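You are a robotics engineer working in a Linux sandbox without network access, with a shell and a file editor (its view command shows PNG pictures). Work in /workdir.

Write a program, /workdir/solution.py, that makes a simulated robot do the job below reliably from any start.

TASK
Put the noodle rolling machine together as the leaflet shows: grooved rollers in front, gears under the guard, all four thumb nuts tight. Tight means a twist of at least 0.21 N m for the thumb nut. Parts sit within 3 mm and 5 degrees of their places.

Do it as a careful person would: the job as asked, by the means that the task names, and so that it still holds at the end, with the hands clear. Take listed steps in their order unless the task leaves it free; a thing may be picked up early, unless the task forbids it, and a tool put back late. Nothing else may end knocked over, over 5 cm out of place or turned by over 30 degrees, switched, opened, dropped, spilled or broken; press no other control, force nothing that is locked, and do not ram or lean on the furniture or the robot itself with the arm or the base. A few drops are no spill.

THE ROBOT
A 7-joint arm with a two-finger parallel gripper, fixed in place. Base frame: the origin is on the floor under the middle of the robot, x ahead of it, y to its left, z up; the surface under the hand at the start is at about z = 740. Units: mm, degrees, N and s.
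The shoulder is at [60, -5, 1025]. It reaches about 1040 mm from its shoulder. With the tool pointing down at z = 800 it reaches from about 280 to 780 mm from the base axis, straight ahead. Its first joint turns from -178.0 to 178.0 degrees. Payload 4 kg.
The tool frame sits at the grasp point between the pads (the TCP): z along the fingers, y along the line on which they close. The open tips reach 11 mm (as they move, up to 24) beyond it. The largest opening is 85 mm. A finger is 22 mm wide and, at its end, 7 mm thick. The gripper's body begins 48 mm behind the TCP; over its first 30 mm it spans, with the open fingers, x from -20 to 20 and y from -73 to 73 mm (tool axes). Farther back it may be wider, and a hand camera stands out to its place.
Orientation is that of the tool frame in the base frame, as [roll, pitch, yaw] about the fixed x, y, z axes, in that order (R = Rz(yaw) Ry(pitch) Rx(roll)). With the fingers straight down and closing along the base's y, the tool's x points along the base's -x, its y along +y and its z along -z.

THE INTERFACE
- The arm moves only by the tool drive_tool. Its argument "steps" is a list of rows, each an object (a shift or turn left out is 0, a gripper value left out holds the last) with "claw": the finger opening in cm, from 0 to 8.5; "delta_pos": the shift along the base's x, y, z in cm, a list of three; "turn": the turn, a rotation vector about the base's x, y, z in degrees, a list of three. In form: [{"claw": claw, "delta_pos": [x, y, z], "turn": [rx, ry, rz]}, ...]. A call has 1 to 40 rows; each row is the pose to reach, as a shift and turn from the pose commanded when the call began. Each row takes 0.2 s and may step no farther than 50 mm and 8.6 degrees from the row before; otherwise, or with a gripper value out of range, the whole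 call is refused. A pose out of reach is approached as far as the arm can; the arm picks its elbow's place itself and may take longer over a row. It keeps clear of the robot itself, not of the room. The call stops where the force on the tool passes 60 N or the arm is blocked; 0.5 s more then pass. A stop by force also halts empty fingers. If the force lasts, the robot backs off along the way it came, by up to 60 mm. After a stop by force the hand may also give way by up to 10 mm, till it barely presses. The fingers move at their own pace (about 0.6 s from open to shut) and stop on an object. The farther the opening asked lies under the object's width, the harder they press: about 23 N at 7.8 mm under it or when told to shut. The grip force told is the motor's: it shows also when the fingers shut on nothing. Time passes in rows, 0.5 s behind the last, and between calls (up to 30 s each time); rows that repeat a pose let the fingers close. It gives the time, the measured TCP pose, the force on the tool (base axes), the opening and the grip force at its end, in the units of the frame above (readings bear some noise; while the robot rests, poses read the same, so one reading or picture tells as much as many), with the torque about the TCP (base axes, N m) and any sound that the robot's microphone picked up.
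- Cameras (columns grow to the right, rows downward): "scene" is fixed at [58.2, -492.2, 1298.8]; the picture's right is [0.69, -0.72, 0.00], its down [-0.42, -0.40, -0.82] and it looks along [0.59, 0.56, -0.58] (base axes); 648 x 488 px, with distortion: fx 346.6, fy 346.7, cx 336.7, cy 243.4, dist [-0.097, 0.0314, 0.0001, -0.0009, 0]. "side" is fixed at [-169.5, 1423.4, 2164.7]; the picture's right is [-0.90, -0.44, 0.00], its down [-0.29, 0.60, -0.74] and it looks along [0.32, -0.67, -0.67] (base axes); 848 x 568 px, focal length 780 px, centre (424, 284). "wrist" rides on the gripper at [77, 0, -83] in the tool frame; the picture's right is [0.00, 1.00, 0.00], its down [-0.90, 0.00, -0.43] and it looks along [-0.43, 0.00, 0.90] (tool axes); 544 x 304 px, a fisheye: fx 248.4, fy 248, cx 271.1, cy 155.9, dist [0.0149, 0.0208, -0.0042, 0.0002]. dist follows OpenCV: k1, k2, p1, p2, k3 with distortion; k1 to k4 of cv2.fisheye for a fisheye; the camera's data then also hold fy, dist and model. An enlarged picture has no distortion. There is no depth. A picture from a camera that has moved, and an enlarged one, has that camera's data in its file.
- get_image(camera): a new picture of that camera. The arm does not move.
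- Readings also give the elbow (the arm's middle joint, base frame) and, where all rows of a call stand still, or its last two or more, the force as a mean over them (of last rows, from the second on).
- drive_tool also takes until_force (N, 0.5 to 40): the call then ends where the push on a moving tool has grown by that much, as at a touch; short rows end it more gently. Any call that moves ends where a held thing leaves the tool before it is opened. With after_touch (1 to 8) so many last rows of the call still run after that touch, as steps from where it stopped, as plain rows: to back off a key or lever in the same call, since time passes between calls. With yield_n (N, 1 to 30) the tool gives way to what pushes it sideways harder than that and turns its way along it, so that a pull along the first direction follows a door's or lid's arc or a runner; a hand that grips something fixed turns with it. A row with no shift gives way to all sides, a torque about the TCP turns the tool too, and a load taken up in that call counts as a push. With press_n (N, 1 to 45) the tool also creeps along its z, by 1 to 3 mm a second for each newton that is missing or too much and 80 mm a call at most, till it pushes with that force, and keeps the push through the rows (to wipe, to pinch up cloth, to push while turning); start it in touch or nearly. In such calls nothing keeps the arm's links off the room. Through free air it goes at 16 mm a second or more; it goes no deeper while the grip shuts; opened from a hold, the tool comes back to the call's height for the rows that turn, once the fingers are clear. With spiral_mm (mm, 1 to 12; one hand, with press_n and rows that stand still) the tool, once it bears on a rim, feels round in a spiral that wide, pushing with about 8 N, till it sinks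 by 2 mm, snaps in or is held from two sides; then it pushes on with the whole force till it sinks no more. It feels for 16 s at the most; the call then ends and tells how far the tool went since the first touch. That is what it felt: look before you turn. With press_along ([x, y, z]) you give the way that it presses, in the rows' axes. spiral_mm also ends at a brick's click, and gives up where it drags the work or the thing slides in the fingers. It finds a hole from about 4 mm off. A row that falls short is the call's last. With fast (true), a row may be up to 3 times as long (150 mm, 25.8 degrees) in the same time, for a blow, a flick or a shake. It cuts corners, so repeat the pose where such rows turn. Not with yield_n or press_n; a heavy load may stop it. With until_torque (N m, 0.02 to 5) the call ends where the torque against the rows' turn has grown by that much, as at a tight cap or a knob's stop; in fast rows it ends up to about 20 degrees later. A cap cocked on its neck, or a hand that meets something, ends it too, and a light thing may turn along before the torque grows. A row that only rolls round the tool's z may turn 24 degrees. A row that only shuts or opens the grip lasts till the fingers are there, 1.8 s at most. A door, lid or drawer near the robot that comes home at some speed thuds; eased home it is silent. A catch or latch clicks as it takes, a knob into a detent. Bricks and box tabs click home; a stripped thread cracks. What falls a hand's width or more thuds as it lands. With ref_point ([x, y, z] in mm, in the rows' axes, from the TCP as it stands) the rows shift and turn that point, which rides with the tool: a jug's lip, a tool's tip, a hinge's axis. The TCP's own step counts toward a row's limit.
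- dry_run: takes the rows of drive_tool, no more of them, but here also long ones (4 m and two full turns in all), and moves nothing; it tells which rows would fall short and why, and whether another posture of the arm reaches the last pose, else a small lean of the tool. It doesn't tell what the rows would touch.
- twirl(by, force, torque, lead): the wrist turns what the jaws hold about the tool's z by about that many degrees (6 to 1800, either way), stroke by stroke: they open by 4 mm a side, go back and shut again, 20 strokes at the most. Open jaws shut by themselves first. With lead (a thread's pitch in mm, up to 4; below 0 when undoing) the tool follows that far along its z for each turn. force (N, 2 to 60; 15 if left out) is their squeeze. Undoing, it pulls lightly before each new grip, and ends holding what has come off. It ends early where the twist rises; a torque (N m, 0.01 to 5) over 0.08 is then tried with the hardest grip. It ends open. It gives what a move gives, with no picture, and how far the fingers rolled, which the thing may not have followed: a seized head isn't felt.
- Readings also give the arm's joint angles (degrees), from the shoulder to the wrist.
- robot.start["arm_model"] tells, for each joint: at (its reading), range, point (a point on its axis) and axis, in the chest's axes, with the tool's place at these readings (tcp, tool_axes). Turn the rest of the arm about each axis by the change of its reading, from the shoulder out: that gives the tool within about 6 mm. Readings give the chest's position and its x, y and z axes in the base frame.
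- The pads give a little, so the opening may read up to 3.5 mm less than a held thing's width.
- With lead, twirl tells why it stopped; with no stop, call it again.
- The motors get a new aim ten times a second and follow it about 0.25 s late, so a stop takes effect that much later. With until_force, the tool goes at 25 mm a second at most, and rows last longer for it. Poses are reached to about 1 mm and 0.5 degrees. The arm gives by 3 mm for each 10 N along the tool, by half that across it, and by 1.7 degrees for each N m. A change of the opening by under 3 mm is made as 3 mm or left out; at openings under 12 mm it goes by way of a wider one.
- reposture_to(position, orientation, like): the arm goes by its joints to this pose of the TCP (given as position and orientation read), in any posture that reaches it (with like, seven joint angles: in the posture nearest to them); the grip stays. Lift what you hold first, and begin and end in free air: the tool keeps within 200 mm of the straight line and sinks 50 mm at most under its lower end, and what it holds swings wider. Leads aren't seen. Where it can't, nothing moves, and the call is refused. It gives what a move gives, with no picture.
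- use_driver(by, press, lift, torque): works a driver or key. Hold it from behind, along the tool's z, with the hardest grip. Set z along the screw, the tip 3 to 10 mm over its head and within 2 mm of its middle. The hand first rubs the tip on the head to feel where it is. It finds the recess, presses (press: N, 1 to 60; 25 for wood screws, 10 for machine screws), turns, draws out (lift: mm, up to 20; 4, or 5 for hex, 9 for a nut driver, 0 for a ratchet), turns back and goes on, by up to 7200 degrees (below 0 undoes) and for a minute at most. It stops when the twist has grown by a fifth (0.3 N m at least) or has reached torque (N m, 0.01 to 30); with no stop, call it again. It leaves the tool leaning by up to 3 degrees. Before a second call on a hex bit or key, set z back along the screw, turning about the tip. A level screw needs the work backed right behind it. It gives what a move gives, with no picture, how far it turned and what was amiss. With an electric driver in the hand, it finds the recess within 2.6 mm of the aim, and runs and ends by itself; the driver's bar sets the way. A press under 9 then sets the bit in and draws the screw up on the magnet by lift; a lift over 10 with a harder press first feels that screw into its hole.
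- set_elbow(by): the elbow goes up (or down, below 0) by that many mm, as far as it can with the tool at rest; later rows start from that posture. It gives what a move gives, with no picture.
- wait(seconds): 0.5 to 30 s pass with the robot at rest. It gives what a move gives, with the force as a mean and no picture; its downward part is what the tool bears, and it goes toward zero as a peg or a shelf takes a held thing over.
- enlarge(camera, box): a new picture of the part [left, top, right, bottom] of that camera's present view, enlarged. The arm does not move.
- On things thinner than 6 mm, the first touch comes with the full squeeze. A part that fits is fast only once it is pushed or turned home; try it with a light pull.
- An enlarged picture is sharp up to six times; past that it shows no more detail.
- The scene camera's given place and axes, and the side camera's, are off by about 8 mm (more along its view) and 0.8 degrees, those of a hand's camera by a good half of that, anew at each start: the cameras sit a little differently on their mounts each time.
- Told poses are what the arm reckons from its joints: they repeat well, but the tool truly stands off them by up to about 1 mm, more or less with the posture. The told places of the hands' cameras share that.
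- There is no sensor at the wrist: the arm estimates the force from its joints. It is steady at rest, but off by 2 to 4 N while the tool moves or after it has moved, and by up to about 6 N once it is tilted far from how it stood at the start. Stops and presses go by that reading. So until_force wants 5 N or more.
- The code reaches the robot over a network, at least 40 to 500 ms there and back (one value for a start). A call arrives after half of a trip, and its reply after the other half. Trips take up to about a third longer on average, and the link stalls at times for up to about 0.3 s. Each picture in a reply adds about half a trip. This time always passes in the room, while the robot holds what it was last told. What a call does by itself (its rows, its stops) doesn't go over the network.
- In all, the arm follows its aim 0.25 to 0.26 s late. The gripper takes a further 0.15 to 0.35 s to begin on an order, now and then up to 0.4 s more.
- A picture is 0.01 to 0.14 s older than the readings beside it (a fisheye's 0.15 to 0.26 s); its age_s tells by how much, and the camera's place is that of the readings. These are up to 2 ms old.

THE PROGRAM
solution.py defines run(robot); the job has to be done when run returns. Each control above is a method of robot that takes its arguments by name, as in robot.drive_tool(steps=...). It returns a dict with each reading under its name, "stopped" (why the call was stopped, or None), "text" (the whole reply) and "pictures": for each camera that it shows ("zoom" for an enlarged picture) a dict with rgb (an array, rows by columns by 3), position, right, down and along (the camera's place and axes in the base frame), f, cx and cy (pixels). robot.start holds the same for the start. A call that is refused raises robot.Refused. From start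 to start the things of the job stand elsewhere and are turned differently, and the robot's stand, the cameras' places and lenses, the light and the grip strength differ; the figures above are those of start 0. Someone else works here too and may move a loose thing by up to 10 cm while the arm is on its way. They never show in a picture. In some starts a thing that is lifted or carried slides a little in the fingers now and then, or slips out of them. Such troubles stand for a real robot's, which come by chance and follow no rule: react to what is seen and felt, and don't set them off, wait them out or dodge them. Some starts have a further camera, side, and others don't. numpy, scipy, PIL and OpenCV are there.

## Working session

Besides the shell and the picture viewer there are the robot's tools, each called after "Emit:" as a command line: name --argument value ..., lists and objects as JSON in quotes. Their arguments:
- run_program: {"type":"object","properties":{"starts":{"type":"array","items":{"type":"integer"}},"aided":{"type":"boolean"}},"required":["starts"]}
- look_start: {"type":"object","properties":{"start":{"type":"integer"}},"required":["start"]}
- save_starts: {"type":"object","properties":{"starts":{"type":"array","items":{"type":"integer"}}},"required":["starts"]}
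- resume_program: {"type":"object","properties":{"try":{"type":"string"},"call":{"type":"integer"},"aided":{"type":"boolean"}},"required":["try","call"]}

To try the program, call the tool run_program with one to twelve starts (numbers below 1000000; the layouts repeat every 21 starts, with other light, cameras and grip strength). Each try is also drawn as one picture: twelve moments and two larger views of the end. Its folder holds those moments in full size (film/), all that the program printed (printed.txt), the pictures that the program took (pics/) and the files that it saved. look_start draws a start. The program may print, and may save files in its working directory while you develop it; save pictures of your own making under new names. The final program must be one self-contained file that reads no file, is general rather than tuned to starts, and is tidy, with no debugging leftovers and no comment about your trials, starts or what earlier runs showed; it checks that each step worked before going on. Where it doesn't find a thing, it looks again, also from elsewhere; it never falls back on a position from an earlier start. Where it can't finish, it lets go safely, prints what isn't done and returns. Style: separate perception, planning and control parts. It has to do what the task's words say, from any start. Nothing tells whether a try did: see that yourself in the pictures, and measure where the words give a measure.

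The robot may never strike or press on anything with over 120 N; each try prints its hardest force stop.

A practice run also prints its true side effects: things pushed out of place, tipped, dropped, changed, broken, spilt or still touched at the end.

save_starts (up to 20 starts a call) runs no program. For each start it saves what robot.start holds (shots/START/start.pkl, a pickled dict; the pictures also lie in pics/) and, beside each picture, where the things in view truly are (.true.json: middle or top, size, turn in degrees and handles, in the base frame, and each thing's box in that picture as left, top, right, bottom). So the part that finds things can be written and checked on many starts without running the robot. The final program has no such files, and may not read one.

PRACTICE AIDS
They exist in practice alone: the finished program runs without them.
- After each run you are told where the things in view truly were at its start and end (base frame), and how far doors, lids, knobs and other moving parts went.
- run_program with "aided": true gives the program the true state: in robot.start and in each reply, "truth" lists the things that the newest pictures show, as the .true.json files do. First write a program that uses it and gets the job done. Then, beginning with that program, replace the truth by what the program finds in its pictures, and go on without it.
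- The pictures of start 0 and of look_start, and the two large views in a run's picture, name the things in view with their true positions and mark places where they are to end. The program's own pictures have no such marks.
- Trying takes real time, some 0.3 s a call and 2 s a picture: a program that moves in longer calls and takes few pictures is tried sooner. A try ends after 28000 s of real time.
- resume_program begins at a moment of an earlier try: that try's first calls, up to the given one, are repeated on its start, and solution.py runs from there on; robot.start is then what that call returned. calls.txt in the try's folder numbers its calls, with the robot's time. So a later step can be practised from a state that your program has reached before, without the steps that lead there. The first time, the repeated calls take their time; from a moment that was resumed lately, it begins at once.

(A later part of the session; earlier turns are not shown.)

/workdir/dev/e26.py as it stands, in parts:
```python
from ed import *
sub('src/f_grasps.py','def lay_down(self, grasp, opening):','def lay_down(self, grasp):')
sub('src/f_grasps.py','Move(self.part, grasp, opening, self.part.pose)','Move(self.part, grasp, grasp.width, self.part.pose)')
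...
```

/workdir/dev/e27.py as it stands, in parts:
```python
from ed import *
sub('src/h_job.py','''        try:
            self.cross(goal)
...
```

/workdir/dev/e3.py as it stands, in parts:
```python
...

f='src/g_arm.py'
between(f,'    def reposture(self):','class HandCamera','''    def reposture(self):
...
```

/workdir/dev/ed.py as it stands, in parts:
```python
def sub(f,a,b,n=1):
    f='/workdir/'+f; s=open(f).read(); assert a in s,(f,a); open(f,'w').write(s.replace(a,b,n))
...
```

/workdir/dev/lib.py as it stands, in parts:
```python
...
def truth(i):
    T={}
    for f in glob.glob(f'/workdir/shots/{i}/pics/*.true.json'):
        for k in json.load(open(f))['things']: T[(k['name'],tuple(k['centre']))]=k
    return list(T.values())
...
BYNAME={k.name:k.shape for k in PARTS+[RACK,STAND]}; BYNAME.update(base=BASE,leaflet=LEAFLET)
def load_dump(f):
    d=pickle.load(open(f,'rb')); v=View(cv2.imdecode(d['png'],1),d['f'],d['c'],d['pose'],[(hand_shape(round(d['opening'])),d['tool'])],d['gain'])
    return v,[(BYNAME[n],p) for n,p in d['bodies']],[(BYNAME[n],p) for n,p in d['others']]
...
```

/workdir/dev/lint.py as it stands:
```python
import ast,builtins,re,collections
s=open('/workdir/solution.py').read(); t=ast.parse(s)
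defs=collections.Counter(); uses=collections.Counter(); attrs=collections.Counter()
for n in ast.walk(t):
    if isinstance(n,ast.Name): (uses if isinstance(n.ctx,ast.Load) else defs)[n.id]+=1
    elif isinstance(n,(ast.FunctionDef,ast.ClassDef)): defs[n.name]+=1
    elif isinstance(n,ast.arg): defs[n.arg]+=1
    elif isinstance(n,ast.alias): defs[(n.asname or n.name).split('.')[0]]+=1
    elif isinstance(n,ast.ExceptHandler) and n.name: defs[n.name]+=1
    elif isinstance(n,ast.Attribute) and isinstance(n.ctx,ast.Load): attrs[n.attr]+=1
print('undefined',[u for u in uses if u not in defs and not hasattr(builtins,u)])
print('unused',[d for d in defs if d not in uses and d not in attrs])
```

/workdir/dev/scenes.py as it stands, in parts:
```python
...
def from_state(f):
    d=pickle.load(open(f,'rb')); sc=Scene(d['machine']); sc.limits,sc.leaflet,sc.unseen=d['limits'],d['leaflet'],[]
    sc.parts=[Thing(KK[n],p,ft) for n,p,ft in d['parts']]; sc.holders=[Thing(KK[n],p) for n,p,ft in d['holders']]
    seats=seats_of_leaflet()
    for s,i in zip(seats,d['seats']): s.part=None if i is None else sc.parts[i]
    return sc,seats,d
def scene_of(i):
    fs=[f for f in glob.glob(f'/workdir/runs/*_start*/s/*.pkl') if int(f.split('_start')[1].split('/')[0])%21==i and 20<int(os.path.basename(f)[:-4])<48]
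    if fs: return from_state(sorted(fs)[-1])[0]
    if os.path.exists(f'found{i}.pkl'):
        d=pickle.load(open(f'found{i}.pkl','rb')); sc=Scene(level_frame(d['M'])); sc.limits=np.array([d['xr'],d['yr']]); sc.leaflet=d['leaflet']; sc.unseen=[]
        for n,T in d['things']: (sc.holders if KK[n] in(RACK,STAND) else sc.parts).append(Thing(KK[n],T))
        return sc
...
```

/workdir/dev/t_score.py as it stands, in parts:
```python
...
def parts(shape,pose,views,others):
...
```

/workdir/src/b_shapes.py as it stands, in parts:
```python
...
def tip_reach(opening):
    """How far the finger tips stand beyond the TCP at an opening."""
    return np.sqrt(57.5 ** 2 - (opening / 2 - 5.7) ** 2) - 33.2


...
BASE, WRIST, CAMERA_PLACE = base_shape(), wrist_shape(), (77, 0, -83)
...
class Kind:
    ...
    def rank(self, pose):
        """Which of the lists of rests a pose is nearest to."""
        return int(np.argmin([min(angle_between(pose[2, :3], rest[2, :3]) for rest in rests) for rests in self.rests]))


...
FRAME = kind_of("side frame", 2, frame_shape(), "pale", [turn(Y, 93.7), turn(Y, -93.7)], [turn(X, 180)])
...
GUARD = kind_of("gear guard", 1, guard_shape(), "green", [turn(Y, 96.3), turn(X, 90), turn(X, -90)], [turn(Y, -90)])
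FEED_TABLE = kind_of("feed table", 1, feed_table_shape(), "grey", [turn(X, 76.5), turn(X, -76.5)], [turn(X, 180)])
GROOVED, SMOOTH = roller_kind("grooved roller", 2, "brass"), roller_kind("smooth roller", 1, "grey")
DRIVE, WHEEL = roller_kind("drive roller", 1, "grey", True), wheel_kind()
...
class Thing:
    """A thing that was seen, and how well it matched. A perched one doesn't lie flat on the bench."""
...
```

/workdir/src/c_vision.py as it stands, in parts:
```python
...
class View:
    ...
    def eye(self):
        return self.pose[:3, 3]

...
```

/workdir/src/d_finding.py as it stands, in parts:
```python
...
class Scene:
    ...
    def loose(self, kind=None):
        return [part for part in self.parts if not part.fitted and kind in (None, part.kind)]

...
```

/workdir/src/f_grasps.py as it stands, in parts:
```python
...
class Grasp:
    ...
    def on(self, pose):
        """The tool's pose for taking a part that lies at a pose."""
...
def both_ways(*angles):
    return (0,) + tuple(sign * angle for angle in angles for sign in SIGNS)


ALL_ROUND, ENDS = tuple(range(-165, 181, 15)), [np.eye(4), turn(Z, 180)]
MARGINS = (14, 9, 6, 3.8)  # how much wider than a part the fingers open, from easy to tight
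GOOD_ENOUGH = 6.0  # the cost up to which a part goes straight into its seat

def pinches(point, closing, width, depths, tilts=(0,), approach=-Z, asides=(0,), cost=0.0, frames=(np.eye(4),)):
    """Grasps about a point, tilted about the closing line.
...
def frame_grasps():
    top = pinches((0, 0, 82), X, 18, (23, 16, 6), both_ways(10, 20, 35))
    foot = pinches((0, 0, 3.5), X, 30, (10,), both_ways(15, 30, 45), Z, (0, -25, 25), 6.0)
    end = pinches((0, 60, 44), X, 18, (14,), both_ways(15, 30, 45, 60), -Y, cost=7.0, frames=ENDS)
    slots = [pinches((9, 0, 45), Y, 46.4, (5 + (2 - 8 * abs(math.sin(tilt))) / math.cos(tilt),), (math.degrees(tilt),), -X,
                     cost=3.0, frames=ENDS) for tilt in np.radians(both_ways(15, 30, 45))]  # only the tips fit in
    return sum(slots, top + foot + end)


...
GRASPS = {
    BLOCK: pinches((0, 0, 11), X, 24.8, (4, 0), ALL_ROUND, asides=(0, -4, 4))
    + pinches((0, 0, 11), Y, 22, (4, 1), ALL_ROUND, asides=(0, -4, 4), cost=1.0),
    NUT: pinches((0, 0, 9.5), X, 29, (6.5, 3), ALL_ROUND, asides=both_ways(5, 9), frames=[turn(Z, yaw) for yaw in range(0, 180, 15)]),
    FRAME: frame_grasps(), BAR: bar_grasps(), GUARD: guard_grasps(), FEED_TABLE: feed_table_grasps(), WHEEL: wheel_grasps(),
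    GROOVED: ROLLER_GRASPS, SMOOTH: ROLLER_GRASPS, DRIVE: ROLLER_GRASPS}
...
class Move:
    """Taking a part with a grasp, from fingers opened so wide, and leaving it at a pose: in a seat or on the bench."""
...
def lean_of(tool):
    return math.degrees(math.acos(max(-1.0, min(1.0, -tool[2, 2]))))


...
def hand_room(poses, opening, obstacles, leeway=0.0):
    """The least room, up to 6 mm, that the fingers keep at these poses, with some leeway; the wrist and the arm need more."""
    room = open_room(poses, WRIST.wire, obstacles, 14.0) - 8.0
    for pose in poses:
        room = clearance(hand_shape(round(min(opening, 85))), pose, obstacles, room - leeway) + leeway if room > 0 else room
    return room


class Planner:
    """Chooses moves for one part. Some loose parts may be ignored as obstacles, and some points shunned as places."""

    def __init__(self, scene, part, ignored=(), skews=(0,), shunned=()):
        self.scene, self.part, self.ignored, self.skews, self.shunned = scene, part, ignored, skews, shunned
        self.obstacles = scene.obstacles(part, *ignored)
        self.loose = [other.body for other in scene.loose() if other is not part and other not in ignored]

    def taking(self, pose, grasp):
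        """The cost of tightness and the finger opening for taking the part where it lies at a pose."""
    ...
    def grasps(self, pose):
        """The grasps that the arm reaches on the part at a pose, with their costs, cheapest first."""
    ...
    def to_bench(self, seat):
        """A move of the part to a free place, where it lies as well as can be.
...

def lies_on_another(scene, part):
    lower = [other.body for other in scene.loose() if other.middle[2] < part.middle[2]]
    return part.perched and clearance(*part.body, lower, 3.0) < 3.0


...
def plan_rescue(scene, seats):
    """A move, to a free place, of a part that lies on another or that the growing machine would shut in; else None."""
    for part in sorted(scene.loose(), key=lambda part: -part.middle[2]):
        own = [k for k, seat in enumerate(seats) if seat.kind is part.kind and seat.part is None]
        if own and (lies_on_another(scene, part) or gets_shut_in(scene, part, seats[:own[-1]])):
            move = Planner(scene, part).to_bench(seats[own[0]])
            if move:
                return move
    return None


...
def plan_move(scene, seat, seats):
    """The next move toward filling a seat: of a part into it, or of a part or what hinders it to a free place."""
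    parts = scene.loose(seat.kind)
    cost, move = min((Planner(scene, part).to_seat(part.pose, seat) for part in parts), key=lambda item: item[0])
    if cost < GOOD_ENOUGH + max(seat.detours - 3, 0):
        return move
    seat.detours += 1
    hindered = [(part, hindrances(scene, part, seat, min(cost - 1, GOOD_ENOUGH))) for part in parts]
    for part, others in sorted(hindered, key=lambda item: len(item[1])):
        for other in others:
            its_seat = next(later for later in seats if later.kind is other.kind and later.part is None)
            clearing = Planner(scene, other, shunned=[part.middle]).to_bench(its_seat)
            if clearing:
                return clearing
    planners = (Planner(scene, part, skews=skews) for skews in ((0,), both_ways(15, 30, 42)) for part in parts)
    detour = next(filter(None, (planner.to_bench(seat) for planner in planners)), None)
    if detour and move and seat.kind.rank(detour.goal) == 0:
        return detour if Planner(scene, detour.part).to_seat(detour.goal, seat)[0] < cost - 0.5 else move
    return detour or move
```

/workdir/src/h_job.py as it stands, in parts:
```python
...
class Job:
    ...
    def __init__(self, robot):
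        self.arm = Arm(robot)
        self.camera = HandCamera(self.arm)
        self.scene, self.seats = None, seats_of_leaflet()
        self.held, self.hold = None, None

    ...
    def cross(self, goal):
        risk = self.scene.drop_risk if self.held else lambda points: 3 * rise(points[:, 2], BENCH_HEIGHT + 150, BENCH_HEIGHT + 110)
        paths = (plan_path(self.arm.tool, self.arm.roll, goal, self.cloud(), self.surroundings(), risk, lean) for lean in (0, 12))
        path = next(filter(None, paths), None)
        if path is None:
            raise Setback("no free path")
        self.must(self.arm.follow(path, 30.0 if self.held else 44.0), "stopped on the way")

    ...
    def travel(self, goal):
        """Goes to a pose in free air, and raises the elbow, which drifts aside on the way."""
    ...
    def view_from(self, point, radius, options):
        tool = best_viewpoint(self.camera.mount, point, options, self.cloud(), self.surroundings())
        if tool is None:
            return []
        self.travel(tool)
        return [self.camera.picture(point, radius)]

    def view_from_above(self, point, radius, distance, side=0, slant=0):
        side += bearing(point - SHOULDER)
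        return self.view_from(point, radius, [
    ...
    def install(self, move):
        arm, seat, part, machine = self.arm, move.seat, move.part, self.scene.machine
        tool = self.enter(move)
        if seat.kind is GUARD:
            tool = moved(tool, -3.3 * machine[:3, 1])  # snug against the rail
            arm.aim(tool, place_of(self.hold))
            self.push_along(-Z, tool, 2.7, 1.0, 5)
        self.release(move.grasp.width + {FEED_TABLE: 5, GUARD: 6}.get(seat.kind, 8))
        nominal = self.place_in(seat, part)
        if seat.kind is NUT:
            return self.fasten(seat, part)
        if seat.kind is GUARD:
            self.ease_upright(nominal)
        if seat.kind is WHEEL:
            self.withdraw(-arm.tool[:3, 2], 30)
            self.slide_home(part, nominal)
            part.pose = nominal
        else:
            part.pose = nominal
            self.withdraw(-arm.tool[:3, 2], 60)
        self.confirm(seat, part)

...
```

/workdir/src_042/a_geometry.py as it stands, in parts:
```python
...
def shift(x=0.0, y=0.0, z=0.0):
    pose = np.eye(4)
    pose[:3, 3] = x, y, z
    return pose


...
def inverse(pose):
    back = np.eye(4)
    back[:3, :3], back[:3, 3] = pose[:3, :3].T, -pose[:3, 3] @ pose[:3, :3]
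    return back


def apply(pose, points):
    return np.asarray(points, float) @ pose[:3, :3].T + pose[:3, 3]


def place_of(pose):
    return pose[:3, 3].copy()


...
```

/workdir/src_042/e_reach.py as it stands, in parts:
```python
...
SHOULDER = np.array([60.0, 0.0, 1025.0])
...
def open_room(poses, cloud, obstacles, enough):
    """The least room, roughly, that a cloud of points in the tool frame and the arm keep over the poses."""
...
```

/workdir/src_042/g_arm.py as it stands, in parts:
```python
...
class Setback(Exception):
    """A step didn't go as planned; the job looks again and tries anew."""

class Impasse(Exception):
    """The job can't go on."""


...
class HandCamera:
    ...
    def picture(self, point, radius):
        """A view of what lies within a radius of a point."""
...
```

```bash
cd /workdir/dev; export OMP_NUM_THREADS=1; cat > e28.py <<'E'
from ed import *
sub('src/f_grasps.py','''    slots = [pinches((9, 0, 45), Y, 46.4, (5 + (2 - 8 * abs(math.sin(tilt))) / math.cos(tilt),), (math.degrees(tilt),), -X,
                     cost=3.0, frames=ENDS) for tilt in np.radians(both_ways(15, 30, 45))]  # only the tips fit in
    return sum(slots, top + foot + end)''','''    slots = [pinches((9, 0, 45 + off), Y, 46.4, (5 + (2 - 8 * abs(math.sin(tilt))) / math.cos(tilt),), (math.degrees(tilt),), -X,
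                     cost=3.0 + abs(off) / 4, frames=ENDS)  # only the tips fit in, and they hold best at the centre of mass
             for tilt in np.radians(both_ways(8, 15, 22, 30, 38, 45)) for off in (0, -5, 8, 15)]
    return sum(slots, top + foot + end)''')
E
python e28.py; cat > t_6.py <<'E'
from scenes import *
SHN={id(v):k for k,v in BYNAME.items()}
def show(sc,seats,part,seat):
    P=Planner(sc,part); G=P.grasps(part.pose); print(len(G),'grasps')
    for c,g in G[:int(sys.argv[1])]:
        tool=g.on(part.pose); poses=[tool@shift(z=-b) for b in (0,15,35,60)]
        print('w',g.width,'cost %.1f'%c,'lean %.0f'%lean_of(tool),'z %.0f'%apply(g.tool,tip_reach(g.width)*Z)[2],'cam',apply(g.tool,CAMERA_PLACE).round(),P.taking(part.pose,g),
          [(SHN.get(id(s)),round(float(hand_room(poses,g.width+3.8,[(s,T)])),1)) for s,T in P.obstacles if hand_room(poses,g.width+3.8,[(s,T)])<5])
    t=time.time(); m=plan_rescue(sc,seats) or plan_move(sc,seat,seats)
    print('%.1fs'%(time.time()-t), m and (m.part.middle,m.seat and m.seat.name,m.grasp.width,round(lean_of(m.part.pose@m.grasp.tool)),FRAME.rank(m.goal),place_of(m.goal)))
sc,seats,d=from_state('/workdir/runs/047_start6/s/103.pkl')
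show(sc,seats,sc.loose(FRAME)[0],seats[1])
sc,seats,d=from_state('/workdir/runs/047_start3/s/79.pkl')
v,b,o=load_dump('/workdir/runs/047_start3/d/021_99_examine.pkl')
p=[T for s,T in b if s is FRAME.shape and apply(T,s.middle)[2]<775][0]
th=Thing(FRAME,p); th.perched=True; sc.parts.append(th)
show(sc,seats,th,seats[0])
E
timeout 550 python t_6.py 24
```

```text
17 grasps
w 46.4 cost 3.2 lean 4 z 46 cam [-117.    0.  108.] (np.float64(3.4468129059196895), 50.199999999999996) [('base', 1.8), ('leaflet', 3.2)]
w 46.4 cost 3.4 lean 4 z 45 cam [-107.    0.  122.] (inf, None) [('leaflet', -12.5)]
w 46.4 cost 3.6 lean 11 z 46 cam [-125.    0.   94.] (inf, None) [('base', -8.0)]
w 46.4 cost 4.2 lean 18 z 46 cam [-131.    0.   79.] (inf, None) [('base', -4.9)]
w 46.4 cost 4.5 lean 4 z 41 cam [-117.    0.  103.] (inf, None) [('base', -2.6)]
w 46.4 cost 4.6 lean 4 z 40 cam [-107.    0.  117.] (inf, None) [('leaflet', -8.8)]
w 46.4 cost 4.8 lean 11 z 41 cam [-125.    0.   89.] (inf, None) [('base', -7.3)]
w 46.4 cost 5.2 lean 4 z 54 cam [-117.    0.  116.] (inf, None) [('leaflet', -4.0)]
w 46.4 cost 5.5 lean 18 z 41 cam [-131.    0.   74.] (inf, None) [('base', -5.1)]
w 46.4 cost 5.6 lean 11 z 54 cam [-125.    0.  102.] (inf, None) [('base', -3.3)]
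w 46.4 cost 5.6 lean 4 z 53 cam [-107.    0.  130.] (inf, None) [('leaflet', -19.7)]
w 46.4 cost 6.1 lean 18 z 54 cam [-131.    0.   87.] (inf, None) [('base', -8.0)]
w 46.4 cost 6.7 lean 12 z 39 cam [-96.   0. 130.] (inf, None) [('leaflet', -24.6)]
w 46.4 cost 7.0 lean 4 z 61 cam [-117.    0.  123.] (inf, None) [('leaflet', -9.5)]
w 46.4 cost 7.3 lean 11 z 61 cam [-125.    0.  109.] (np.float64(3.1507331922071846), 50.199999999999996) [('base', 2.2)]
w 46.4 cost 7.6 lean 4 z 60 cam [-107.    0.  137.] (inf, None) [('leaflet', -26.0)]
w 46.4 cost 7.8 lean 18 z 61 cam [-131.    0.   94.] (inf, None) [('base', -7.6)]
1.6s (array([ 553.01, -436.85,  752.21]), None, 46.4, 4, 1, array([ 379.26, -485.79,  754.95]))
104 grasps
w 46.4 cost 3.2 lean 3 z 46 cam [-96.   0. -45.] (inf, None) [('base', -3.8)]
w 46.4 cost 3.2 lean 3 z 46 cam [-117.    0.  108.] (inf, None) [('base', -10.9)]
w 46.4 cost 3.2 lean 5 z 45 cam [-107.    0.  -32.] (inf, None) [('base', -8.9)]
w 46.4 cost 3.2 lean 5 z 45 cam [-107.    0.  122.] (inf, None) [('base', 0.4)]
w 46.4 cost 3.5 lean 10 z 46 cam [-85.   0. -55.] (inf, None) [('base', -8.6)]
w 46.4 cost 3.5 lean 10 z 46 cam [-125.    0.   94.] (inf, None) [('base', -4.5)]
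w 46.4 cost 3.6 lean 13 z 44 cam [-96.   0. 135.] (inf, None) [('base', -3.0)]
w 46.4 cost 3.7 lean 13 z 44 cam [-117.    0.  -18.] (inf, None) [('base', -10.5)]
w 46.4 cost 3.9 lean 17 z 46 cam [-73.   0. -64.] (inf, None) [('base', -10.5)]
w 46.4 cost 3.9 lean 17 z 46 cam [-131.    0.   79.] (inf, None) [('base', -5.1)]
w 46.4 cost 4.0 lean 20 z 44 cam [-85.   0. 145.] (inf, None) [('base', -16.0)]
w 46.4 cost 4.2 lean 20 z 44 cam [-125.    0.   -4.] (inf, None) [('base', -16.0)]
w 46.4 cost 4.3 lean 25 z 46 cam [-59.   0. -73.] (inf, None) [('base', -10.3)]
w 46.4 cost 4.3 lean 25 z 46 cam [-136.    0.   61.] (inf, None) [('base', -8.1)]
w 46.4 cost 4.3 lean 27 z 44 cam [-73.   0. 154.] (inf, None) [('base', -20.9)]
w 46.4 cost 4.4 lean 3 z 41 cam [-96.   0. -50.] (inf, None) [('base', -4.7)]
w 46.4 cost 4.4 lean 3 z 41 cam [-117.    0.  103.] (inf, None) [('base', -7.0)]
w 46.4 cost 4.5 lean 5 z 40 cam [-107.    0.  -37.] (inf, None) [('base', -8.2)]
w 46.4 cost 4.5 lean 5 z 40 cam [-107.    0.  117.] (inf, None) [('base', -4.1)]
w 46.4 cost 4.7 lean 33 z 46 cam [-43.   0. -79.] (inf, None) [('base', -10.5)]
w 46.4 cost 4.7 lean 27 z 44 cam [-131.    0.   11.] (inf, None) [('base', -20.9)]
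w 46.4 cost 4.7 lean 35 z 44 cam [-59.   0. 163.] (inf, None) [('base', -20.2)]
w 46.4 cost 4.8 lean 10 z 41 cam [-85.   0. -60.] (inf, None) [('base', -6.7)]
w 46.4 cost 4.8 lean 10 z 41 cam [-125.    0.   89.] (inf, None) [('base', -4.1)]
8.5s (array([ 699.86, -150.53,  788.23]), None, 18, 0, 0, array([ 564.79, -115.03,  741.11]))
```

```bash
cd /workdir/dev; export OMP_NUM_THREADS=1; grep -n "class Scene" -A22 ../src/d_finding.py; grep -n "hand_room" ../src/*.py | cut -c1-170; cat t_all.py | head -50; cat t_plan.py | head -40
```

```text
196:class Scene:
197-    """What is known of the bench: the machine, the fixtures and the parts."""
198-
199-    def __init__(self, machine):
200-        self.machine, self.parts, self.holders = machine, [], []
201-        self.last_seen, self.unreviewed, self.misses = {}, [], []
202-        self.limits = np.array([[-300, 340], [-650, 650]])
203-        self.leaflet, self.unseen = None, [((140, 400), (-350, 300), (0, 290)), ((-300, 400), (-700, 700), (0, 100))]
204-
205-    @property
206-    def bench(self):
207-        return level_frame(self.machine) @ shift(z=-PLATE)
208-
209-    def bodies(self, *without):
210-        """Everything that stands on the bench, as (shape, pose) pairs."""
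211-        things = [thing.body for thing in self.parts + self.holders if thing not in without]
212-        return [(BASE, self.machine)] + [(LEAFLET, self.leaflet)] * (self.leaflet is not None) + things
213-
214-    def obstacles(self, *without):
215-        """Everything that the hand must keep clear of, but for the bench top."""
216-        room = [(WALL, self.bench @ shift(self.limits[0, 1])), ROBOT_STAND]
217-        return self.bodies(*without) + room + [(block_of_room(*box), self.machine) for box in self.unseen]
218-
../src/f_grasps.py:248:        return min(hand_room([moved(tool, step) for step in steps], opening, obstacles),
../src/f_grasps.py:261:def hand_room(poses, opening, obstacles, leeway=0.0):
../src/f_grasps.py:288:                if hand_room(poses[:2], opening, [(shape, pose)]) > 0.8:
../src/f_grasps.py:289:                    room = hand_room(poses, opening, self.obstacles)
../src/f_grasps.py:303:        if hand_room(tools, grasp.width + 8, self.loose) < 3:
../src/f_grasps.py:306:        room = hand_room(tools, grasp.width + 2, self.obstacles, leeway)
../src/f_grasps.py:372:                and hand_room([move.goal @ move.grasp.tool], move.grasp.width + 10, self.obstacles) > 5
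../src/f_grasps.py:416:                and hand_room([tool], grasp.width + 4, self.obstacles) > 0):
from t_15 import *
def chain(sc,seats,seat,part):
    out=''
    for k in range(6):
        t0=time.time(); m=plan_move(sc,seat,seats)
        if m is None: return out+' NONE!!'
        out+=f' [{"" if m.part is part else m.part.kind.name+" "}w{m.grasp.width:.0f} sk{m.grasp.skew:.0f} {lean_of(m.grasp.on(m.part.pose)):.0f}/{lean_of(m.goal@m.grasp.tool):.0f} {time.time()-t0:.0f}s]'
        if m.seat: return out
        m.part.pose=settled(m.part.kind,m.goal,sc.bench); m.part.perched=False
    return out+' LOOP!!'
if __name__=='__main__':
  rng=np.random.default_rng(int(sys.argv[2]))
  for kind in PARTS:
    if kind.name.split()[-1] not in sys.argv[3:] and sys.argv[3:]: continue
    for rank,rests in enumerate(kind.rests):
      for rest in rests[::1+len(rests)//4]:
        if rank==0 and kind is not WHEEL: continue
        sc=scene_of(int(sys.argv[1])); seats=seats_of_leaflet(); k=max(i for i,s in enumerate(seats) if s.kind is kind)
        for s in seats[:k]:
            p=sc.loose(s.kind)[0]; p.pose=sc.machine@s.pose; p.fitted=True; s.part=p
        part=sc.loose(kind)[0]
        for _ in range(200):
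            xy=rng.uniform((-190,-330),(120,300)); part.pose=sc.bench@shift(*xy)@turn(Z,rng.uniform(0,360))@rest
            if clearance(*part.body,sc.obstacles(part),8)>=8 and sc.inland(part.middle)>kind.shape.radius*0.5: break
        print(kind.name,rank,xy.round(),chain(sc,seats,seats[k],part),flush=True)
from scenes import *
KN={k.name:k for k in PARTS}
def synth(i,sign):
    bases=pickle.load(open('bases.pkl','rb')); ref=scene_of(0); M=level_frame(bases[i]) if isinstance(bases[i],np.ndarray) else level_frame(bases[i][0])
    M[2,3]=754; sc=Scene(M); sc.limits=ref.limits; sc.unseen=[]; sc.leaflet=M@inverse(ref.machine)@ref.leaflet
    for n,T in truth_poses(i):
        if KN[n] in(WHEEL,GUARD,FEED_TABLE):
            if sign: c=apply(T,KN[n].shape.middle); T=shift(*c)@turn(Z,180)@shift(*-c)@T
            sc.parts.append(Thing(KN[n],T))
    return sc
def play(sc,tag,late):
    seats=seats_of_leaflet(); out=f'{tag}: '
    if late:
        sc.parts=[p for p in sc.parts if p.kind in(WHEEL,GUARD,FEED_TABLE)]
        for s in seats[:-3]: s.part=Thing(s.kind,sc.machine@s.pose,True); sc.parts.append(s.part)
    for seat in seats:
        for k in range(5):
            if seat.part: break
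            if not sc.loose(seat.kind): out+=f' [{seat.name} missing]'; break
            t0=time.time(); m=plan_move(sc,seat,seats); dt=time.time()-t0
            if m is None: out+=f' [{seat.name} NONE {dt:.0f}s]'; break
            a,b=m.grasp.on(m.part.pose),m.goal@m.grasp.tool
            la,lb=lean_of(a),lean_of(b)
            if m.seat is None or la>20 or lb>20 or dt>2 or m.opening-m.grasp.width<9: out+=f' [{seat.name}: {m.part.kind.name+"->bench" if m.seat is None else ""} w{m.grasp.width:.0f}+{m.opening-m.grasp.width:.0f} c{m.grasp.cost:.1f} sk{m.grasp.skew:.0f} lean {la:.0f}/{lb:.0f} {dt:.0f}s]'
            m.part.pose=m.goal
            if m.seat: m.part.pose=sc.machine@seat.nominal(sc.machine,m.goal); m.part.fitted=True; seat.part=m.part
    print(out,flush=True)
if __name__=='__main__':
  late='late' in sys.argv
  for i in [int(a) for a in sys.argv[1:] if a!='late']:
    sc=scene_of(i)
    if sc: play(sc,i,late)
    else:
        for sign in(0,1): play(synth(i,sign),f'{i}/{sign}',True)
```

```bash
cd /workdir/dev; export OMP_NUM_THREADS=1; timeout 280 python t_plan.py 0 1 2 3 4 5 6 7 8 9 10 > o1.txt 2>&1 & 
cd /workdir/dev; export OMP_NUM_THREADS=1; timeout 280 python t_plan.py 11 12 13 14 15 16 17 18 20 > o2.txt 2>&1; wait; cat o1.txt o2.txt | sed 's/ [0-9]*s\]/]/g' > base_plan.txt; cut -c1-260 base_plan.txt
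```

```text
0:  [feed table: feed table->bench w3+14 c5.5 sk0 lean 30/30] [hand wheel: hand wheel->bench w16+35 c3.8 sk-30 lean 37/10]
1:  [rear right block:  w25+9 c0.4 sk0 lean 0/0] [gear guard: gear guard->bench w19+14 c0.0 sk0 lean 35/35] [hand wheel:  w16+14 c0.0 sk0 lean 33/5]
2:  [rear right block: bearing block->bench w22+4 c1.1 sk0 lean 15/15] [feed table: feed table->bench w53+14 c2.5 sk0 lean 60/60] [hand wheel: hand wheel->bench w24+14 c2.4 sk0 lean 35/56]
3:  [feed table: feed table->bench w53+14 c0.0 sk0 lean 45/45]
4:  [front left block:  w25+14 c0.0 sk0 lean 0/0] [rear right block: hand wheel->bench w16+14 c0.0 sk0 lean 3/5] [feed table: feed table->bench w3+14 c5.5 sk0 lean 30/30] [gear guard: gear guard->bench w19+14 c0.0 sk0 lean 20/20]
5:  [rear right block: bearing block->bench w22+9 c1.2 sk0 lean 0/0] [feed table: feed table->bench w53+14 c0.0 sk0 lean 60/60] [hand wheel:  w16+14 c0.0 sk0 lean 28/0]
6:  [feed table: feed table->bench w3+14 c5.5 sk0 lean 30/30] [gear guard: gear guard->bench w19+35 c3.8 sk30 lean 35/35] [hand wheel:  w16+14 c0.0 sk0 lean 28/0]
7:  [left frame: feed table->bench w53+14 c2.5 sk0 lean 0/0] [drive roller:  w32+14 c0.0 sk0 lean 24/0] [rear right block:  w25+9 c0.4 sk0 lean 0/0] [hand wheel:  w16+14 c0.0 sk0 lean 42/5]
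8:  [feed table: feed table->bench w3+14 c5.5 sk0 lean 30/30] [gear guard: gear guard->bench w19+14 c0.0 sk0 lean 20/20]
9:  [hand wheel:  w16+14 c0.0 sk0 lean 58/0]
10:  [feed table: feed table->bench w53+24 c1.9 sk-15 lean 45/45]
11:  [feed table: feed table->bench w3+14 c5.5 sk0 lean 30/30]
12:  [front left block:  w25+14 c0.0 sk0 lean 0/0] [rear left block:  w25+14 c0.2 sk0 lean 0/0] [front right block: bearing block->bench w22+14 c1.4 sk0 lean 15/15] [rear right block: bearing block->bench w22+14 c1.0 sk0 lean 0/0] [feed table: feed table->benc
13:  [feed table: feed table->bench w53+14 c0.0 sk0 lean 45/45] [gear guard: gear guard->bench w19+14 c0.0 sk0 lean 20/20] [hand wheel: hand wheel->bench w24+14 c2.4 sk0 lean 32/33]
14:  [right frame:  w18+14 c0.0 sk0 lean 20/20] [drive roller:  w32+14 c0.0 sk0 lean 24/0] [feed table: feed table->bench w53+14 c0.0 sk0 lean 45/45] [hand wheel NONE]
15:  [left frame: hand wheel->bench w16+14 c0.0 sk0 lean 0/40] [feed table: feed table->bench w53+14 c0.0 sk0 lean 60/60] [gear guard: gear guard->bench w19+14 c0.0 sk0 lean 20/20] [hand wheel:  w16+14 c0.0 sk0 lean 30/0]
16:  [left frame: hand wheel->bench w16+14 c0.0 sk0 lean 17/35] [right frame:  w18+14 c0.0 sk0 lean 20/20] [feed table: feed table->bench w3+14 c5.5 sk0 lean 30/30] [gear guard: gear guard->bench w19+14 c0.0 sk0 lean 10/10] [hand wheel:  w16+14 c0.0 sk0 lean 3
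17:  [left frame: feed table->bench w53+14 c2.5 sk0 lean 15/15] [drive roller:  w32+14 c0.8 sk0 lean 24/0] [rear right block: feed table->bench w53+14 c0.0 sk0 lean 0/0] [gear guard: gear guard->bench w19+43 c5.2 sk-42 lean 35/35] [hand wheel:  w16+14 c0.0 sk0
18:  [feed table: feed table->bench w53+14 c0.0 sk0 lean 45/45]
20:  [left frame: hand wheel->bench w16+14 c0.0 sk0 lean 4/35] [front left block:  w25+14 c0.0 sk0 lean 0/0] [rear left block:  w25+14 c0.0 sk0 lean 0/0] [rear right block:  w25+9 c0.2 sk0 lean 15/15] [feed table: feed table->bench w53+14 c0.0 sk0 lean 45/45]
```

```bash
cd /workdir/dev; export OMP_NUM_THREADS=1; ls ../runs | grep -E "start(14|35|56)$"; ls ../runs/*start14/s 2>/dev/null | head -30 | tr '\n' ' '; cat offl.py; python - <<'E'
from scenes import *
sc=scene_of(14); w=sc.loose(WHEEL)[0]; print(w.pose, np.linalg.norm((w.middle-SHOULDER)[:2]), sc.limits, apply(inverse(sc.bench),w.middle))
import json
for k in truth(14):
    if k['name']=='hand wheel': print(k['centre'],k['yaw'])
E
```

```text
009_start14
025_start14
027_start14
040_start35
116.pkl 137.pkl 158.pkl 174.pkl 192.pkl 212.pkl 232.pkl 253.pkl 273.pkl 307.pkl 359.pkl 38.pkl 414.pkl 473.pkl 531.pkl 568.pkl 594.pkl 634.pkl 75.pkl 96.pkl from lib import *
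from PIL import Image
def note(*a): print(*a)
class Run:
    def __init__(s,R):
        s.R='/workdir/runs/'+R; s.nums=sorted(int(os.path.basename(f).split('_')[0]) for f in glob.glob(s.R+'/pics/*_zoom.png'))
        s.corr=np.eye(4); s.gain=1.0
        s.mount=frame((77,0,-83),(0,1,0),unit((-0.9,0,-0.43)),unit((-0.43,0,0.9)))
    def pic(s,name):
        p=json.load(open(f'{s.R}/pics/{name}.json')); p['rgb']=np.array(Image.open(f'{s.R}/pics/{name}.png').convert('RGB')); return p
    def view(s,n,opening=85):
        p=s.pic('%03d_zoom'%n); cam=camera_pose(p)
        return View(p['rgb'],p['f'],(p['cx'],p['cy']),cam@s.corr,[(hand_shape(opening),cam@inverse(s.mount))],s.gain)
    def scene(s):
        f=s.R+'/offl.pkl'
        if not os.path.exists(f):
            m=find_base(fixed_view(s.pic('000_scene')))
            views=[s.view(n) for n in s.nums[:8]]; s.gain=bench_gain(views,m)
            for v in views: v.gain=s.gain
            for spread in (10,4):
                m,c=calibrate(views,m,spread); s.corr=s.corr@c
                for v in views: v.pose=v.pose@c
            sc=Scene(m); views=[s.view(n) for n in s.nums[8:16]]; sc.chart(views); sc.find_flat(views,(sc.bench,*sc.limits),False,0.45)
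            pickle.dump((s.corr,s.gain,m,sc.limits,sc.leaflet,[(p.kind.name,p.pose) for p in sc.parts],[(p.kind.name,p.pose) for p in sc.holders]),open(f,'wb'))
        s.corr,s.gain,m,lim,leaf,parts,holders=pickle.load(open(f,'rb')); K={k.name:k for k in PARTS+[RACK,STAND]}
        sc=Scene(m); sc.limits,sc.leaflet,sc.unseen=lim,leaf,[]; sc.parts=[Thing(K[n],p) for n,p in parts]; sc.holders=[Thing(K[n],p) for n,p in holders]
        return sc
[[ -0.39  -0.25   0.88 747.28]
 [  0.16  -0.97  -0.2  214.39]
 [  0.91   0.06   0.42 764.84]
 [  0.     0.     0.     1.  ]] 723.8035659032605 [[-225  395]
 [-600  600]] [152.15  61.54  14.23]
[752.0, 213.0, 754.0] 160.0
```

```bash
cd /workdir/dev; export OMP_NUM_THREADS=1; sed -i 's/m=plan_move(sc,seat,seats); dt/m=plan_rescue(sc,seats) or plan_move(sc,seat,seats); dt/; s/            m.part.pose=m.goal$/            m.part.pose=settled(m.part.kind,m.goal,sc.bench); m.part.perched=False/' t_plan.py; sed -i 's/ or dt>2 or / or /' t_plan.py
(timeout 560 python t_plan.py 0 1 2 3 4 5 6 7 8 9 10 > o1.txt 2>&1 &  timeout 560 python t_plan.py 11 12 13 14 15 16 17 18 20 > o2.txt 2>&1; wait); cat o1.txt o2.txt | sed 's/ [0-9]*s\]/]/g' > base_plan.txt; grep -E "^(14|2):" base_plan.txt; grep -c NONE base_plan.txt
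cat > e29.py <<'E'
from ed import *
F='src/f_grasps.py'
sub(F,'''def hand_room(poses, opening, obstacles, leeway=0.0):
    """The least room, up to 6 mm, that the fingers keep at these poses, with some leeway; the wrist and the arm need more."""
    room = open_room(poses, WRIST.wire, obstacles, 14.0) - 8.0''','''def hand_room(poses, opening, obstacles, leeway=0.0, berth=BERTH):
    """The least room, up to 6 mm, that the fingers keep at these poses, with some leeway; the wrist and the arm need a berth."""
    room = open_room(poses, WRIST.wire, obstacles, 6.0 + berth) - berth''')
sub(F,'''GOOD_ENOUGH = 6.0''','''BERTH = 8.0  # how much more room than the fingers the wrist and the arm are given
GOOD_ENOUGH = 6.0''')
sub(F,'''    def __init__(self, scene, part, ignored=(), skews=(0,), shunned=()):
        self.scene, self.part, self.ignored, self.skews, self.shunned = scene, part, ignored, skews, shunned''','''    def __init__(self, scene, part, ignored=(), shunned=(), skews=(0,), berth=BERTH):
        self.scene, self.part, self.ignored, self.shunned, self.skews, self.berth = scene, part, ignored, shunned, skews, berth''')
sub(F,'''room = hand_room(poses, opening, self.obstacles)
''','''room = hand_room(poses, opening, self.obstacles, berth=self.berth)
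''')
sub(F,'''        if hand_room(tools, grasp.width + 8, self.loose) < 3:
''','''        tools += [tools[0] @ shift(z=-back) for back in (20, 40, 60, 80)]
        if hand_room(tools, grasp.width + 8, self.loose) < 3:
''')
sub(F,'''def lies_on_another(''','''def plan_detour(scene, part, seat, shunned=()):
    """A move of a part to a free place: with a plain grasp, else a skewed one, else one that takes the wrist close by things."""
    manners = [{}, {"skews": both_ways(15, 30, 42)}, {"berth": 2.0}]
    return next(filter(None, (Planner(scene, part, shunned=shunned, **manner).to_bench(seat) for manner in manners)), None)


def lies_on_another(''')
sub(F,'''            move = Planner(scene, part).to_bench(seats[own[0]])''','''            move = plan_detour(scene, part, seats[own[0]])''')
sub(F,'''Planner(scene, other, shunned=[part.middle]).to_bench(its_seat)''','''plan_detour(scene, other, its_seat, [part.middle])''')
sub(F,'''    planners = (Planner(scene, part, skews=skews) for skews in ((0,), both_ways(15, 30, 42)) for part in parts)
    detour = next(filter(None, (planner.to_bench(seat) for planner in planners)), None)
''','''    detour = next(filter(None, (plan_detour(scene, part, seat) for part in parts)), None)
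''')
sub('src/h_job.py','''.get(seat.kind, 8))''','''.get(seat.kind, min(move.margin, 8)))''')
E
python e29.py; python - <<'E'
from lib import *
import collections
for k,G in GRASPS.items():
    if k in (GUARD,FEED_TABLE,SMOOTH): continue
    c=collections.Counter((g.width,Move(Thing(k,np.eye(4)),g,0,None).margin) for g in G[::max(1,len(G)//150)])
    print(k.name,sorted(c.items()))
E
```

```text
2:  [rear right block: bearing block->bench w22+4 c1.1 sk0 lean 15/15] [feed table: feed table->bench w53+14 c2.5 sk0 lean 60/60] [hand wheel: hand wheel->bench w24+14 c2.4 sk0 lean 35/56]
14:  [left frame: hand wheel->bench w24+14 c2.4 sk0 lean 30/56] [right frame:  w18+14 c0.0 sk0 lean 20/20] [drive roller:  w32+14 c0.0 sk0 lean 24/0] [feed table: feed table->bench w53+14 c0.0 sk0 lean 45/45] [hand wheel: hand wheel->bench w24+14 c2.4 sk0 lean 52/63]
0
bearing block [((22, 14), 96), ((24.8, 14), 96)]
thumb nut [((29, 14), 152)]
side frame [((18, 14), 39), ((30, 14), 21), ((46.4, 3.8), 104)]
clamp bar [((12, 14), 72), ((17.8, 14), 106)]
hand wheel [((13.8, 3.8), 4), ((13.8, 14), 16), ((16, 3.8), 12), ((16, 14), 36), ((24, 3.8), 48), ((24, 14), 36)]
grooved roller [((32, 14), 150)]
drive roller [((32, 14), 150)]
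```

```bash
cd /workdir/dev; export OMP_NUM_THREADS=1; (timeout 500 python t_plan.py 0 1 2 3 4 5 6 7 8 9 10 > o1.txt 2>&1 &  timeout 500 python t_plan.py 11 12 13 14 15 16 17 18 20 > o2.txt 2>&1; wait); cat o1.txt o2.txt | sed 's/ [0-9]*s\]/]/g' > new_plan.txt; diff base_plan.txt new_plan.txt; timeout 70 python t_6.py 0
```

```text
17 grasps
1.9s (array([ 553.01, -436.85,  752.21]), None, 46.4, 4, 1, array([ 379.26, -485.79,  754.95]))
104 grasps
5.7s (array([477.16, 172.24, 767.24]), None, 46.4, 5, 1, array([445.1 , 681.93, 756.53]))
```

```bash
cd /workdir; for s in 8 10; do echo == $s; grep -E "DROP|SETBACK|found|bench w" runs/047_start$s/log.txt | cut -c1-150; done; grep -B6 -A2 "no free path" runs/047_start9/log.txt | cut -c1-150
```

```text
== 8
[74] SETBACK the side frame has slid far in the fingers
[111] DROP grooved roller frac 0.53 at [-104.2   175.87  188.85]
[111] SETBACK the grooved roller slipped out of the fingers
[117]   found grooved roller [128.55 493.74 765.26] 0 True m91
[128] SETBACK no free path
[129] lower front roller <- grooved roller [128.55 493.74 765.26] bench w 32 46.0 lean 9 skew 0 t 354.1
[178] DROP smooth roller frac 0.44 at [-29.16 208.07 189.55]
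[178] SETBACK the smooth roller slipped out of the fingers
[183]   found smooth roller [156.8  596.69 772.88] 0 True m93
[193]   found smooth roller [156.57 596.33 772.64] 0 True m86
[225] DROP grooved roller frac 0.41 at [   6.26 -230.82  190.74]
[225] SETBACK the grooved roller slipped out of the fingers
[231]   found grooved roller [488.89 344.55 756.02] 0 False m84
[231]   found bearing block [571.4  437.78 750.78] 0 False m90
[259] DROP drive roller frac 0.64 at [ -0.53 131.53 149.48]
[259] SETBACK the drive roller slipped out of the fingers
[265]   found hand wheel [337.41 682.66 764.77] 1 False m94
[265]   found drive roller [230.93 617.02 805.16] 0 True m92
[276]   found drive roller [230.94 616.75 804.64] 0 True m89
== 10
[169] DROP bearing block frac 0.79 at [-32.7  -74.23 164.75]
[169] SETBACK the bearing block slipped out of the fingers
[175]   found bearing block [444.96 230.23 750.02] 2 True m99
[185]   found bearing block [445.11 240.57 765.07] 2 True m68
[185] front left block <- bearing block [445.11 240.57 765.07] bench w 22 36.0 lean 15 skew 0 t 446.7
[229] DROP bearing block frac 0.72 at [  44.94 -100.68  165.46]
[229] SETBACK the bearing block slipped out of the fingers
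[235]   found bearing block [444.05 337.28 752.41] 2 False m95
[266] DROP bearing block frac 0.65 at [-124.85 -109.3   138.28]
[266] SETBACK the bearing block slipped out of the fingers
[272]   found bearing block [284.29 264.19 751.02] 1 False m83
[272] front right block <- bearing block [444.05 337.28 752.41] bench w 22 36.0 lean 15 skew 0 t 651.0
[308] rear right block <- bearing block [284.29 264.19 751.02] bench w 24.8 38.8 lean 0 skew 0 t 735.4
[324] rear right block <- bearing block [520.69 248.05 750.98] bench w 24.8 38.8 lean 15 skew 0 t 773.8
[350] DROP bearing block frac 0.58 at [   6.81 -167.03  141.35]
[350] SETBACK the bearing block slipped out of the fingers
[356]   found bearing block [437.06 354.15 751.07] 0 False m81
[366]   found bearing block [437.28 353.95 750.71] 0 False m90
[366] rear right block <- bearing block [437.28 353.95 750.71] bench w 22 36.0 lean 0 skew 0 t 866.5
[414] DROP clamp bar frac 0.67 at [-41.54 -70.51 159.02]
[414] SETBACK the clamp bar slipped out of the fingers
[447]   found clamp bar [484.9  209.79 826.49] 1 True m99
[471]   found clamp bar [434.59 162.64 745.78] 0 False m99
[481] DROP clamp bar frac 0.53 at [ -66.87 -190.51  115.19]
[481] SETBACK the clamp bar slipped out of the fingers
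[487]   found clamp bar [411.52 274.55 745.73] 0 False m90
[217]   at grasp [-0.01 -0.02  0.51  0.11  0.01  0.01] None
[218]   closed 17.9 26.9 [ 0.09 -0.12  0.11  0.01  0.11  0.01] [-0.6  0.3  1.2]
[222] DROP side frame frac 0.78 at [-33.32  69.03 199.82]
[222] SETBACK the side frame slipped out of the fingers
[223]   TRUE side frame [195.0, 473.0, 791.0] -128.0 m [-78. 247.  37.]
[228]   found side frame [195.18 473.41 791.12] 1 True m93
[238] SETBACK no free path
[239] right frame <- side frame [195.18 473.41 791.12] bench w 46.4 50.199999999999996 lean 32 skew 0 t 768.0
[242]   see side frame 0.96 [ 0.75  0.64 -0.04  0.09 -0.07  1.05]
```

```bash
cd /workdir; grep -E "^(22[89]|23[0-9]) " runs/047_start9/q.txt | sed 's/ el=.*F=/ F=/' | cut -c1-260;  grep -E "^(11[7-9]|12[0-9]) " runs/047_start8/q.txt | sed 's/ el=.*F=/ F=/' | cut -c1-260; sed -n 274,330p src/d_finding.py
```

```text
229 drive_tool t=736.9 [244.8, 469.0, 1002.3] [-179.9, 6.9, -10.7] q=[70.1, 29.6, 9.8, 75.5, -11.7, 77.5, -69.4] F=[-0.4, 1.0, -0.5] w=0.0 
231 drive_tool t=741.9 [188.7, 467.8, 1008.4] [-179.9, -8.3, 73.9] q=[69.1, 20.4, -7.5, 89.3, 3.2, 62.2, -3.4] F=[0.2, 0.8, -1.1] w=0.0 
233 drive_tool t=746.9 [146.9, 487.0, 1001.4] [179.7, 7.1, 159.1] q=[69.9, 30.5, -23.8, 77.0, 18.9, 77.8, 63.6] F=[-0.4, -1.1, -0.1] w=0.0 
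234 set_elbow t=748.6 [146.7, 487.0, 1001.5] [179.8, 7.1, 159.0] q=[79.3, 28.7, -7.8, 77.4, 10.9, 76.2, 70.0] F=[-0.5, -0.6, -0.3] w=0.0 
236 drive_tool t=756.8 [100.8, 391.2, 966.8] [174.4, -40.6, 52.1] q=[65.2, 18.0, -57.5, 128.7, 71.7, 59.1, -120.2] F=[0.9, 0.8, 0.0] w=0.0 
237 drive_tool t=761.5 [343.2, 283.4, 1120.5] [-179.9, -0.2, 44.9] q=[-2.2, 28.3, -78.7, 78.1, 27.8, 94.9, -27.3] F=[-2.8, 0.1, 0.0] w=0.0 
238 reposture_to t=766.1 [342.7, 283.8, 1120.8] [179.9, -0.1, 44.7] q=[43.9, 11.8, -1.4, 79.4, 0.4, 88.7, -0.5] F=[-1.4, -0.1, -0.9] w=0.0 
239 drive_tool t=768.0 [342.7, 283.3, 1140.5] [179.9, -0.1, 44.7] q=[43.8, 11.8, -1.5, 75.8, 0.4, 92.3, -0.5] F=[-0.7, 1.2, -1.3] w=0.0 
118 drive_tool t=325.7 [176.1, 493.6, 984.5] [179.7, 7.3, -2.7] q=[83.0, 31.4, 18.1, 76.8, -16.6, 76.5, -65.5] F=[0.8, 1.0, 1.2] w=0.0 
119 set_elbow t=326.9 [176.1, 493.6, 984.4] [179.7, 7.3, -2.7] q=[83.0, 31.4, 18.1, 76.8, -16.6, 76.5, -65.5] F=[0.8, 0.9, 1.1] w=0.0 
121 drive_tool t=331.4 [125.1, 484.1, 988.4] [180.0, -8.2, 82.3] q=[82.3, 21.5, 0.2, 91.2, -0.1, 59.1, 0.2] F=[0.4, -0.3, 0.9] w=0.0 
123 drive_tool t=336.0 [81.3, 502.0, 984.2] [-180.0, 6.9, 167.1] q=[81.7, 31.4, -16.5, 77.3, 15.5, 75.2, 66.6] F=[1.7, 0.5, -1.3] w=0.0 
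124 set_elbow t=337.1 [81.3, 502.0, 984.4] [180.0, 6.8, 167.1] q=[81.7, 31.4, -16.5, 77.3, 15.5, 75.2, 66.6] F=[1.8, 0.6, -1.3] w=0.0 
126 drive_tool t=344.2 [47.4, 401.8, 948.1] [167.7, -35.8, 71.0] q=[71.1, 22.2, -58.4, 127.0, 72.2, 59.1, -109.6] F=[-1.5, -1.6, 0.6] w=0.0 
127 drive_tool t=348.0 [342.5, 283.2, 1119.7] [179.9, 0.2, 45.3] q=[-1.4, 28.2, -77.9, 77.8, 27.7, 95.3, -27.0] F=[0.1, -2.9, -0.3] w=0.0 
128 reposture_to t=352.4 [342.3, 283.1, 1119.6] [179.6, 0.3, 45.5] q=[44.1, 12.0, -1.5, 79.3, 0.7, 89.0, 0.0] F=[0.1, -1.2, -0.4] w=0.0 
129 drive_tool t=354.1 [342.5, 283.4, 1139.5] [179.6, 0.3, 45.5] q=[44.0, 12.1, -1.6, 75.6, 0.7, 92.6, 0.0] F=[-0.1, -0.9, 0.7] w=0.0 
    def prune(self, views):
        """Forgets the loose parts that the views don't show in their places."""
        for part in self.loose():
            others, points = self.bodies(part), apply(part.pose, part.kind.shape.sketch)
            seen_in = [view for view in views if view.shows(points, others).mean() > 0.7][:3]
            if seen_in and likeness(part.kind, part.pose, seen_in, others) < 0.4 and refit(part, seen_in, others) < 0.45:
                note('  gone', part.kind.name, part.middle)  # DEV
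                self.forget(part, part.middle)

    def find_flat(self, views, area, fallen, least):
        """Searches an area of the bench for what is missing, and gives the parts found with at least some merit."""
        found = []
        for kind in PARTS[:7] + [RACK, STAND] * (not self.parts) + PARTS[7:]:
            if self.missing(kind):
                rests = sum(kind.rests, []) if fallen or kind is WHEEL else kind.rests[0]
                found += self.admit(search(kind, rests, views, [area], self.missing(kind), self.bodies()), least)
        return found

    def search_perched(self, kind, views, areas):
        return search(kind, kind.leaning, views, areas, self.missing(kind), (), self.bodies())

    def find_perched(self, views, area):
        """Searches just over an area, and on the machine, for missing parts that lean or lie on something."""
        levels = ([(area[0] @ shift(z=height), *area[1:]) for height in (3, 15)]
                  + [(self.machine @ shift(z=height), (-90, 100), (-125, 115)) for height in (45, 70, 90, 110)])
        return [part for kind in PARTS if self.missing(kind) for part in self.admit(self.search_perched(kind, views, levels), 0.62)]

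    def reconsider(self, part, views):
        """Puts in a part's stead what close views show of its kind there, flat or perched; that may be nothing."""
        self.parts.remove(part)
        kind, lowest = part.kind, apply(part.pose, part.kind.shape.sketch)[:, 2].min()
        flat, *raised = ((shift(*part.middle[:2], height), (-25, 25), (-25, 25))
                         for height in (self.bench[2, 3], lowest - 8, lowest, lowest + 8))
        found = search(kind, sum(kind.rests, []), views, [flat], 1, self.bodies()) + self.search_perched(kind, views, raised)
        part.merit = refit(part, views, self.bodies())
        if not self.admit(sorted(found + [part], key=lambda thing: 0.05 * thing.perched - thing.merit), 0.65):
            self.misses += [part.pose] * 2

    def local_correction(self, view, near, hidden_by):
        """The small motion that takes the assembly to where a close view shows it."""
        pivot = shift(*near) @ turn(Z, bearing(self.machine[:3, 0]))
        coarse_view = view.shrunk(int(np.clip(0.25 / view.grain(near) + 0.5, 1, 3)))
        return fine_fit(self.assembly(), [coarse_view], pivot, (0.6, 0.6, 0.3, 0.03, 0.03, 0.12), hidden_by,
                        reaches=(8, 6, 4, 3, 2.5))


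def knurl_angle(view, pose):
    """How far a thumb nut is turned, within the angle between two ridges of its knurl."""
    angles = np.radians(bearing(view.eye - place_of(pose)) + np.arange(-51.5, 51.5, 0.5))
    radii = np.linspace(13, 15, 12)[:, None]
    rim = np.stack(np.broadcast_arrays(radii * np.cos(angles), radii * np.sin(angles), NUT_TOP - 0.5), -1)
    shade = cv2.remap(view.tone.mean(2), view.project(rim + place_of(pose)).astype(np.float32), None, cv2.INTER_LINEAR).min(0)
    shade = shade - np.polyval(np.polyfit(angles, shade, 2), angles)
    return np.degrees(np.angle(shade @ np.exp(1j * KNURL_RIDGES * angles))) / KNURL_RIDGES
```

```bash
cd /workdir/dev; export OMP_NUM_THREADS=1; cat > e30.py <<'E'
from ed import *
H='src/h_job.py'
sub('src/g_arm.py','''class Impasse(Exception):''','''class NoPath(Setback):
    """No free way leads to a pose."""


class Impasse(Exception):''')
sub(H,'''raise Setback("no free path")''','''raise NoPath("no free path")''')
sub(H,'''        self.travel(tool)
        return [self.camera.picture(point, radius)]''','''        try:
            self.travel(tool)
        except NoPath:
            return []
        return [self.camera.picture(point, radius)]''')
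E
python e30.py; cd ..; python dev/build.py final; python dev/lint.py; grep -nE "note\(|dump\(|DEV" solution.py | head; awk 'length>140' solution.py | wc -l; rm -rf src_048; cp -r src src_048; cp solution.py dev/final_048.py
```

```text
2501 lines
undefined []
unused ['__init__', '_']
0
```

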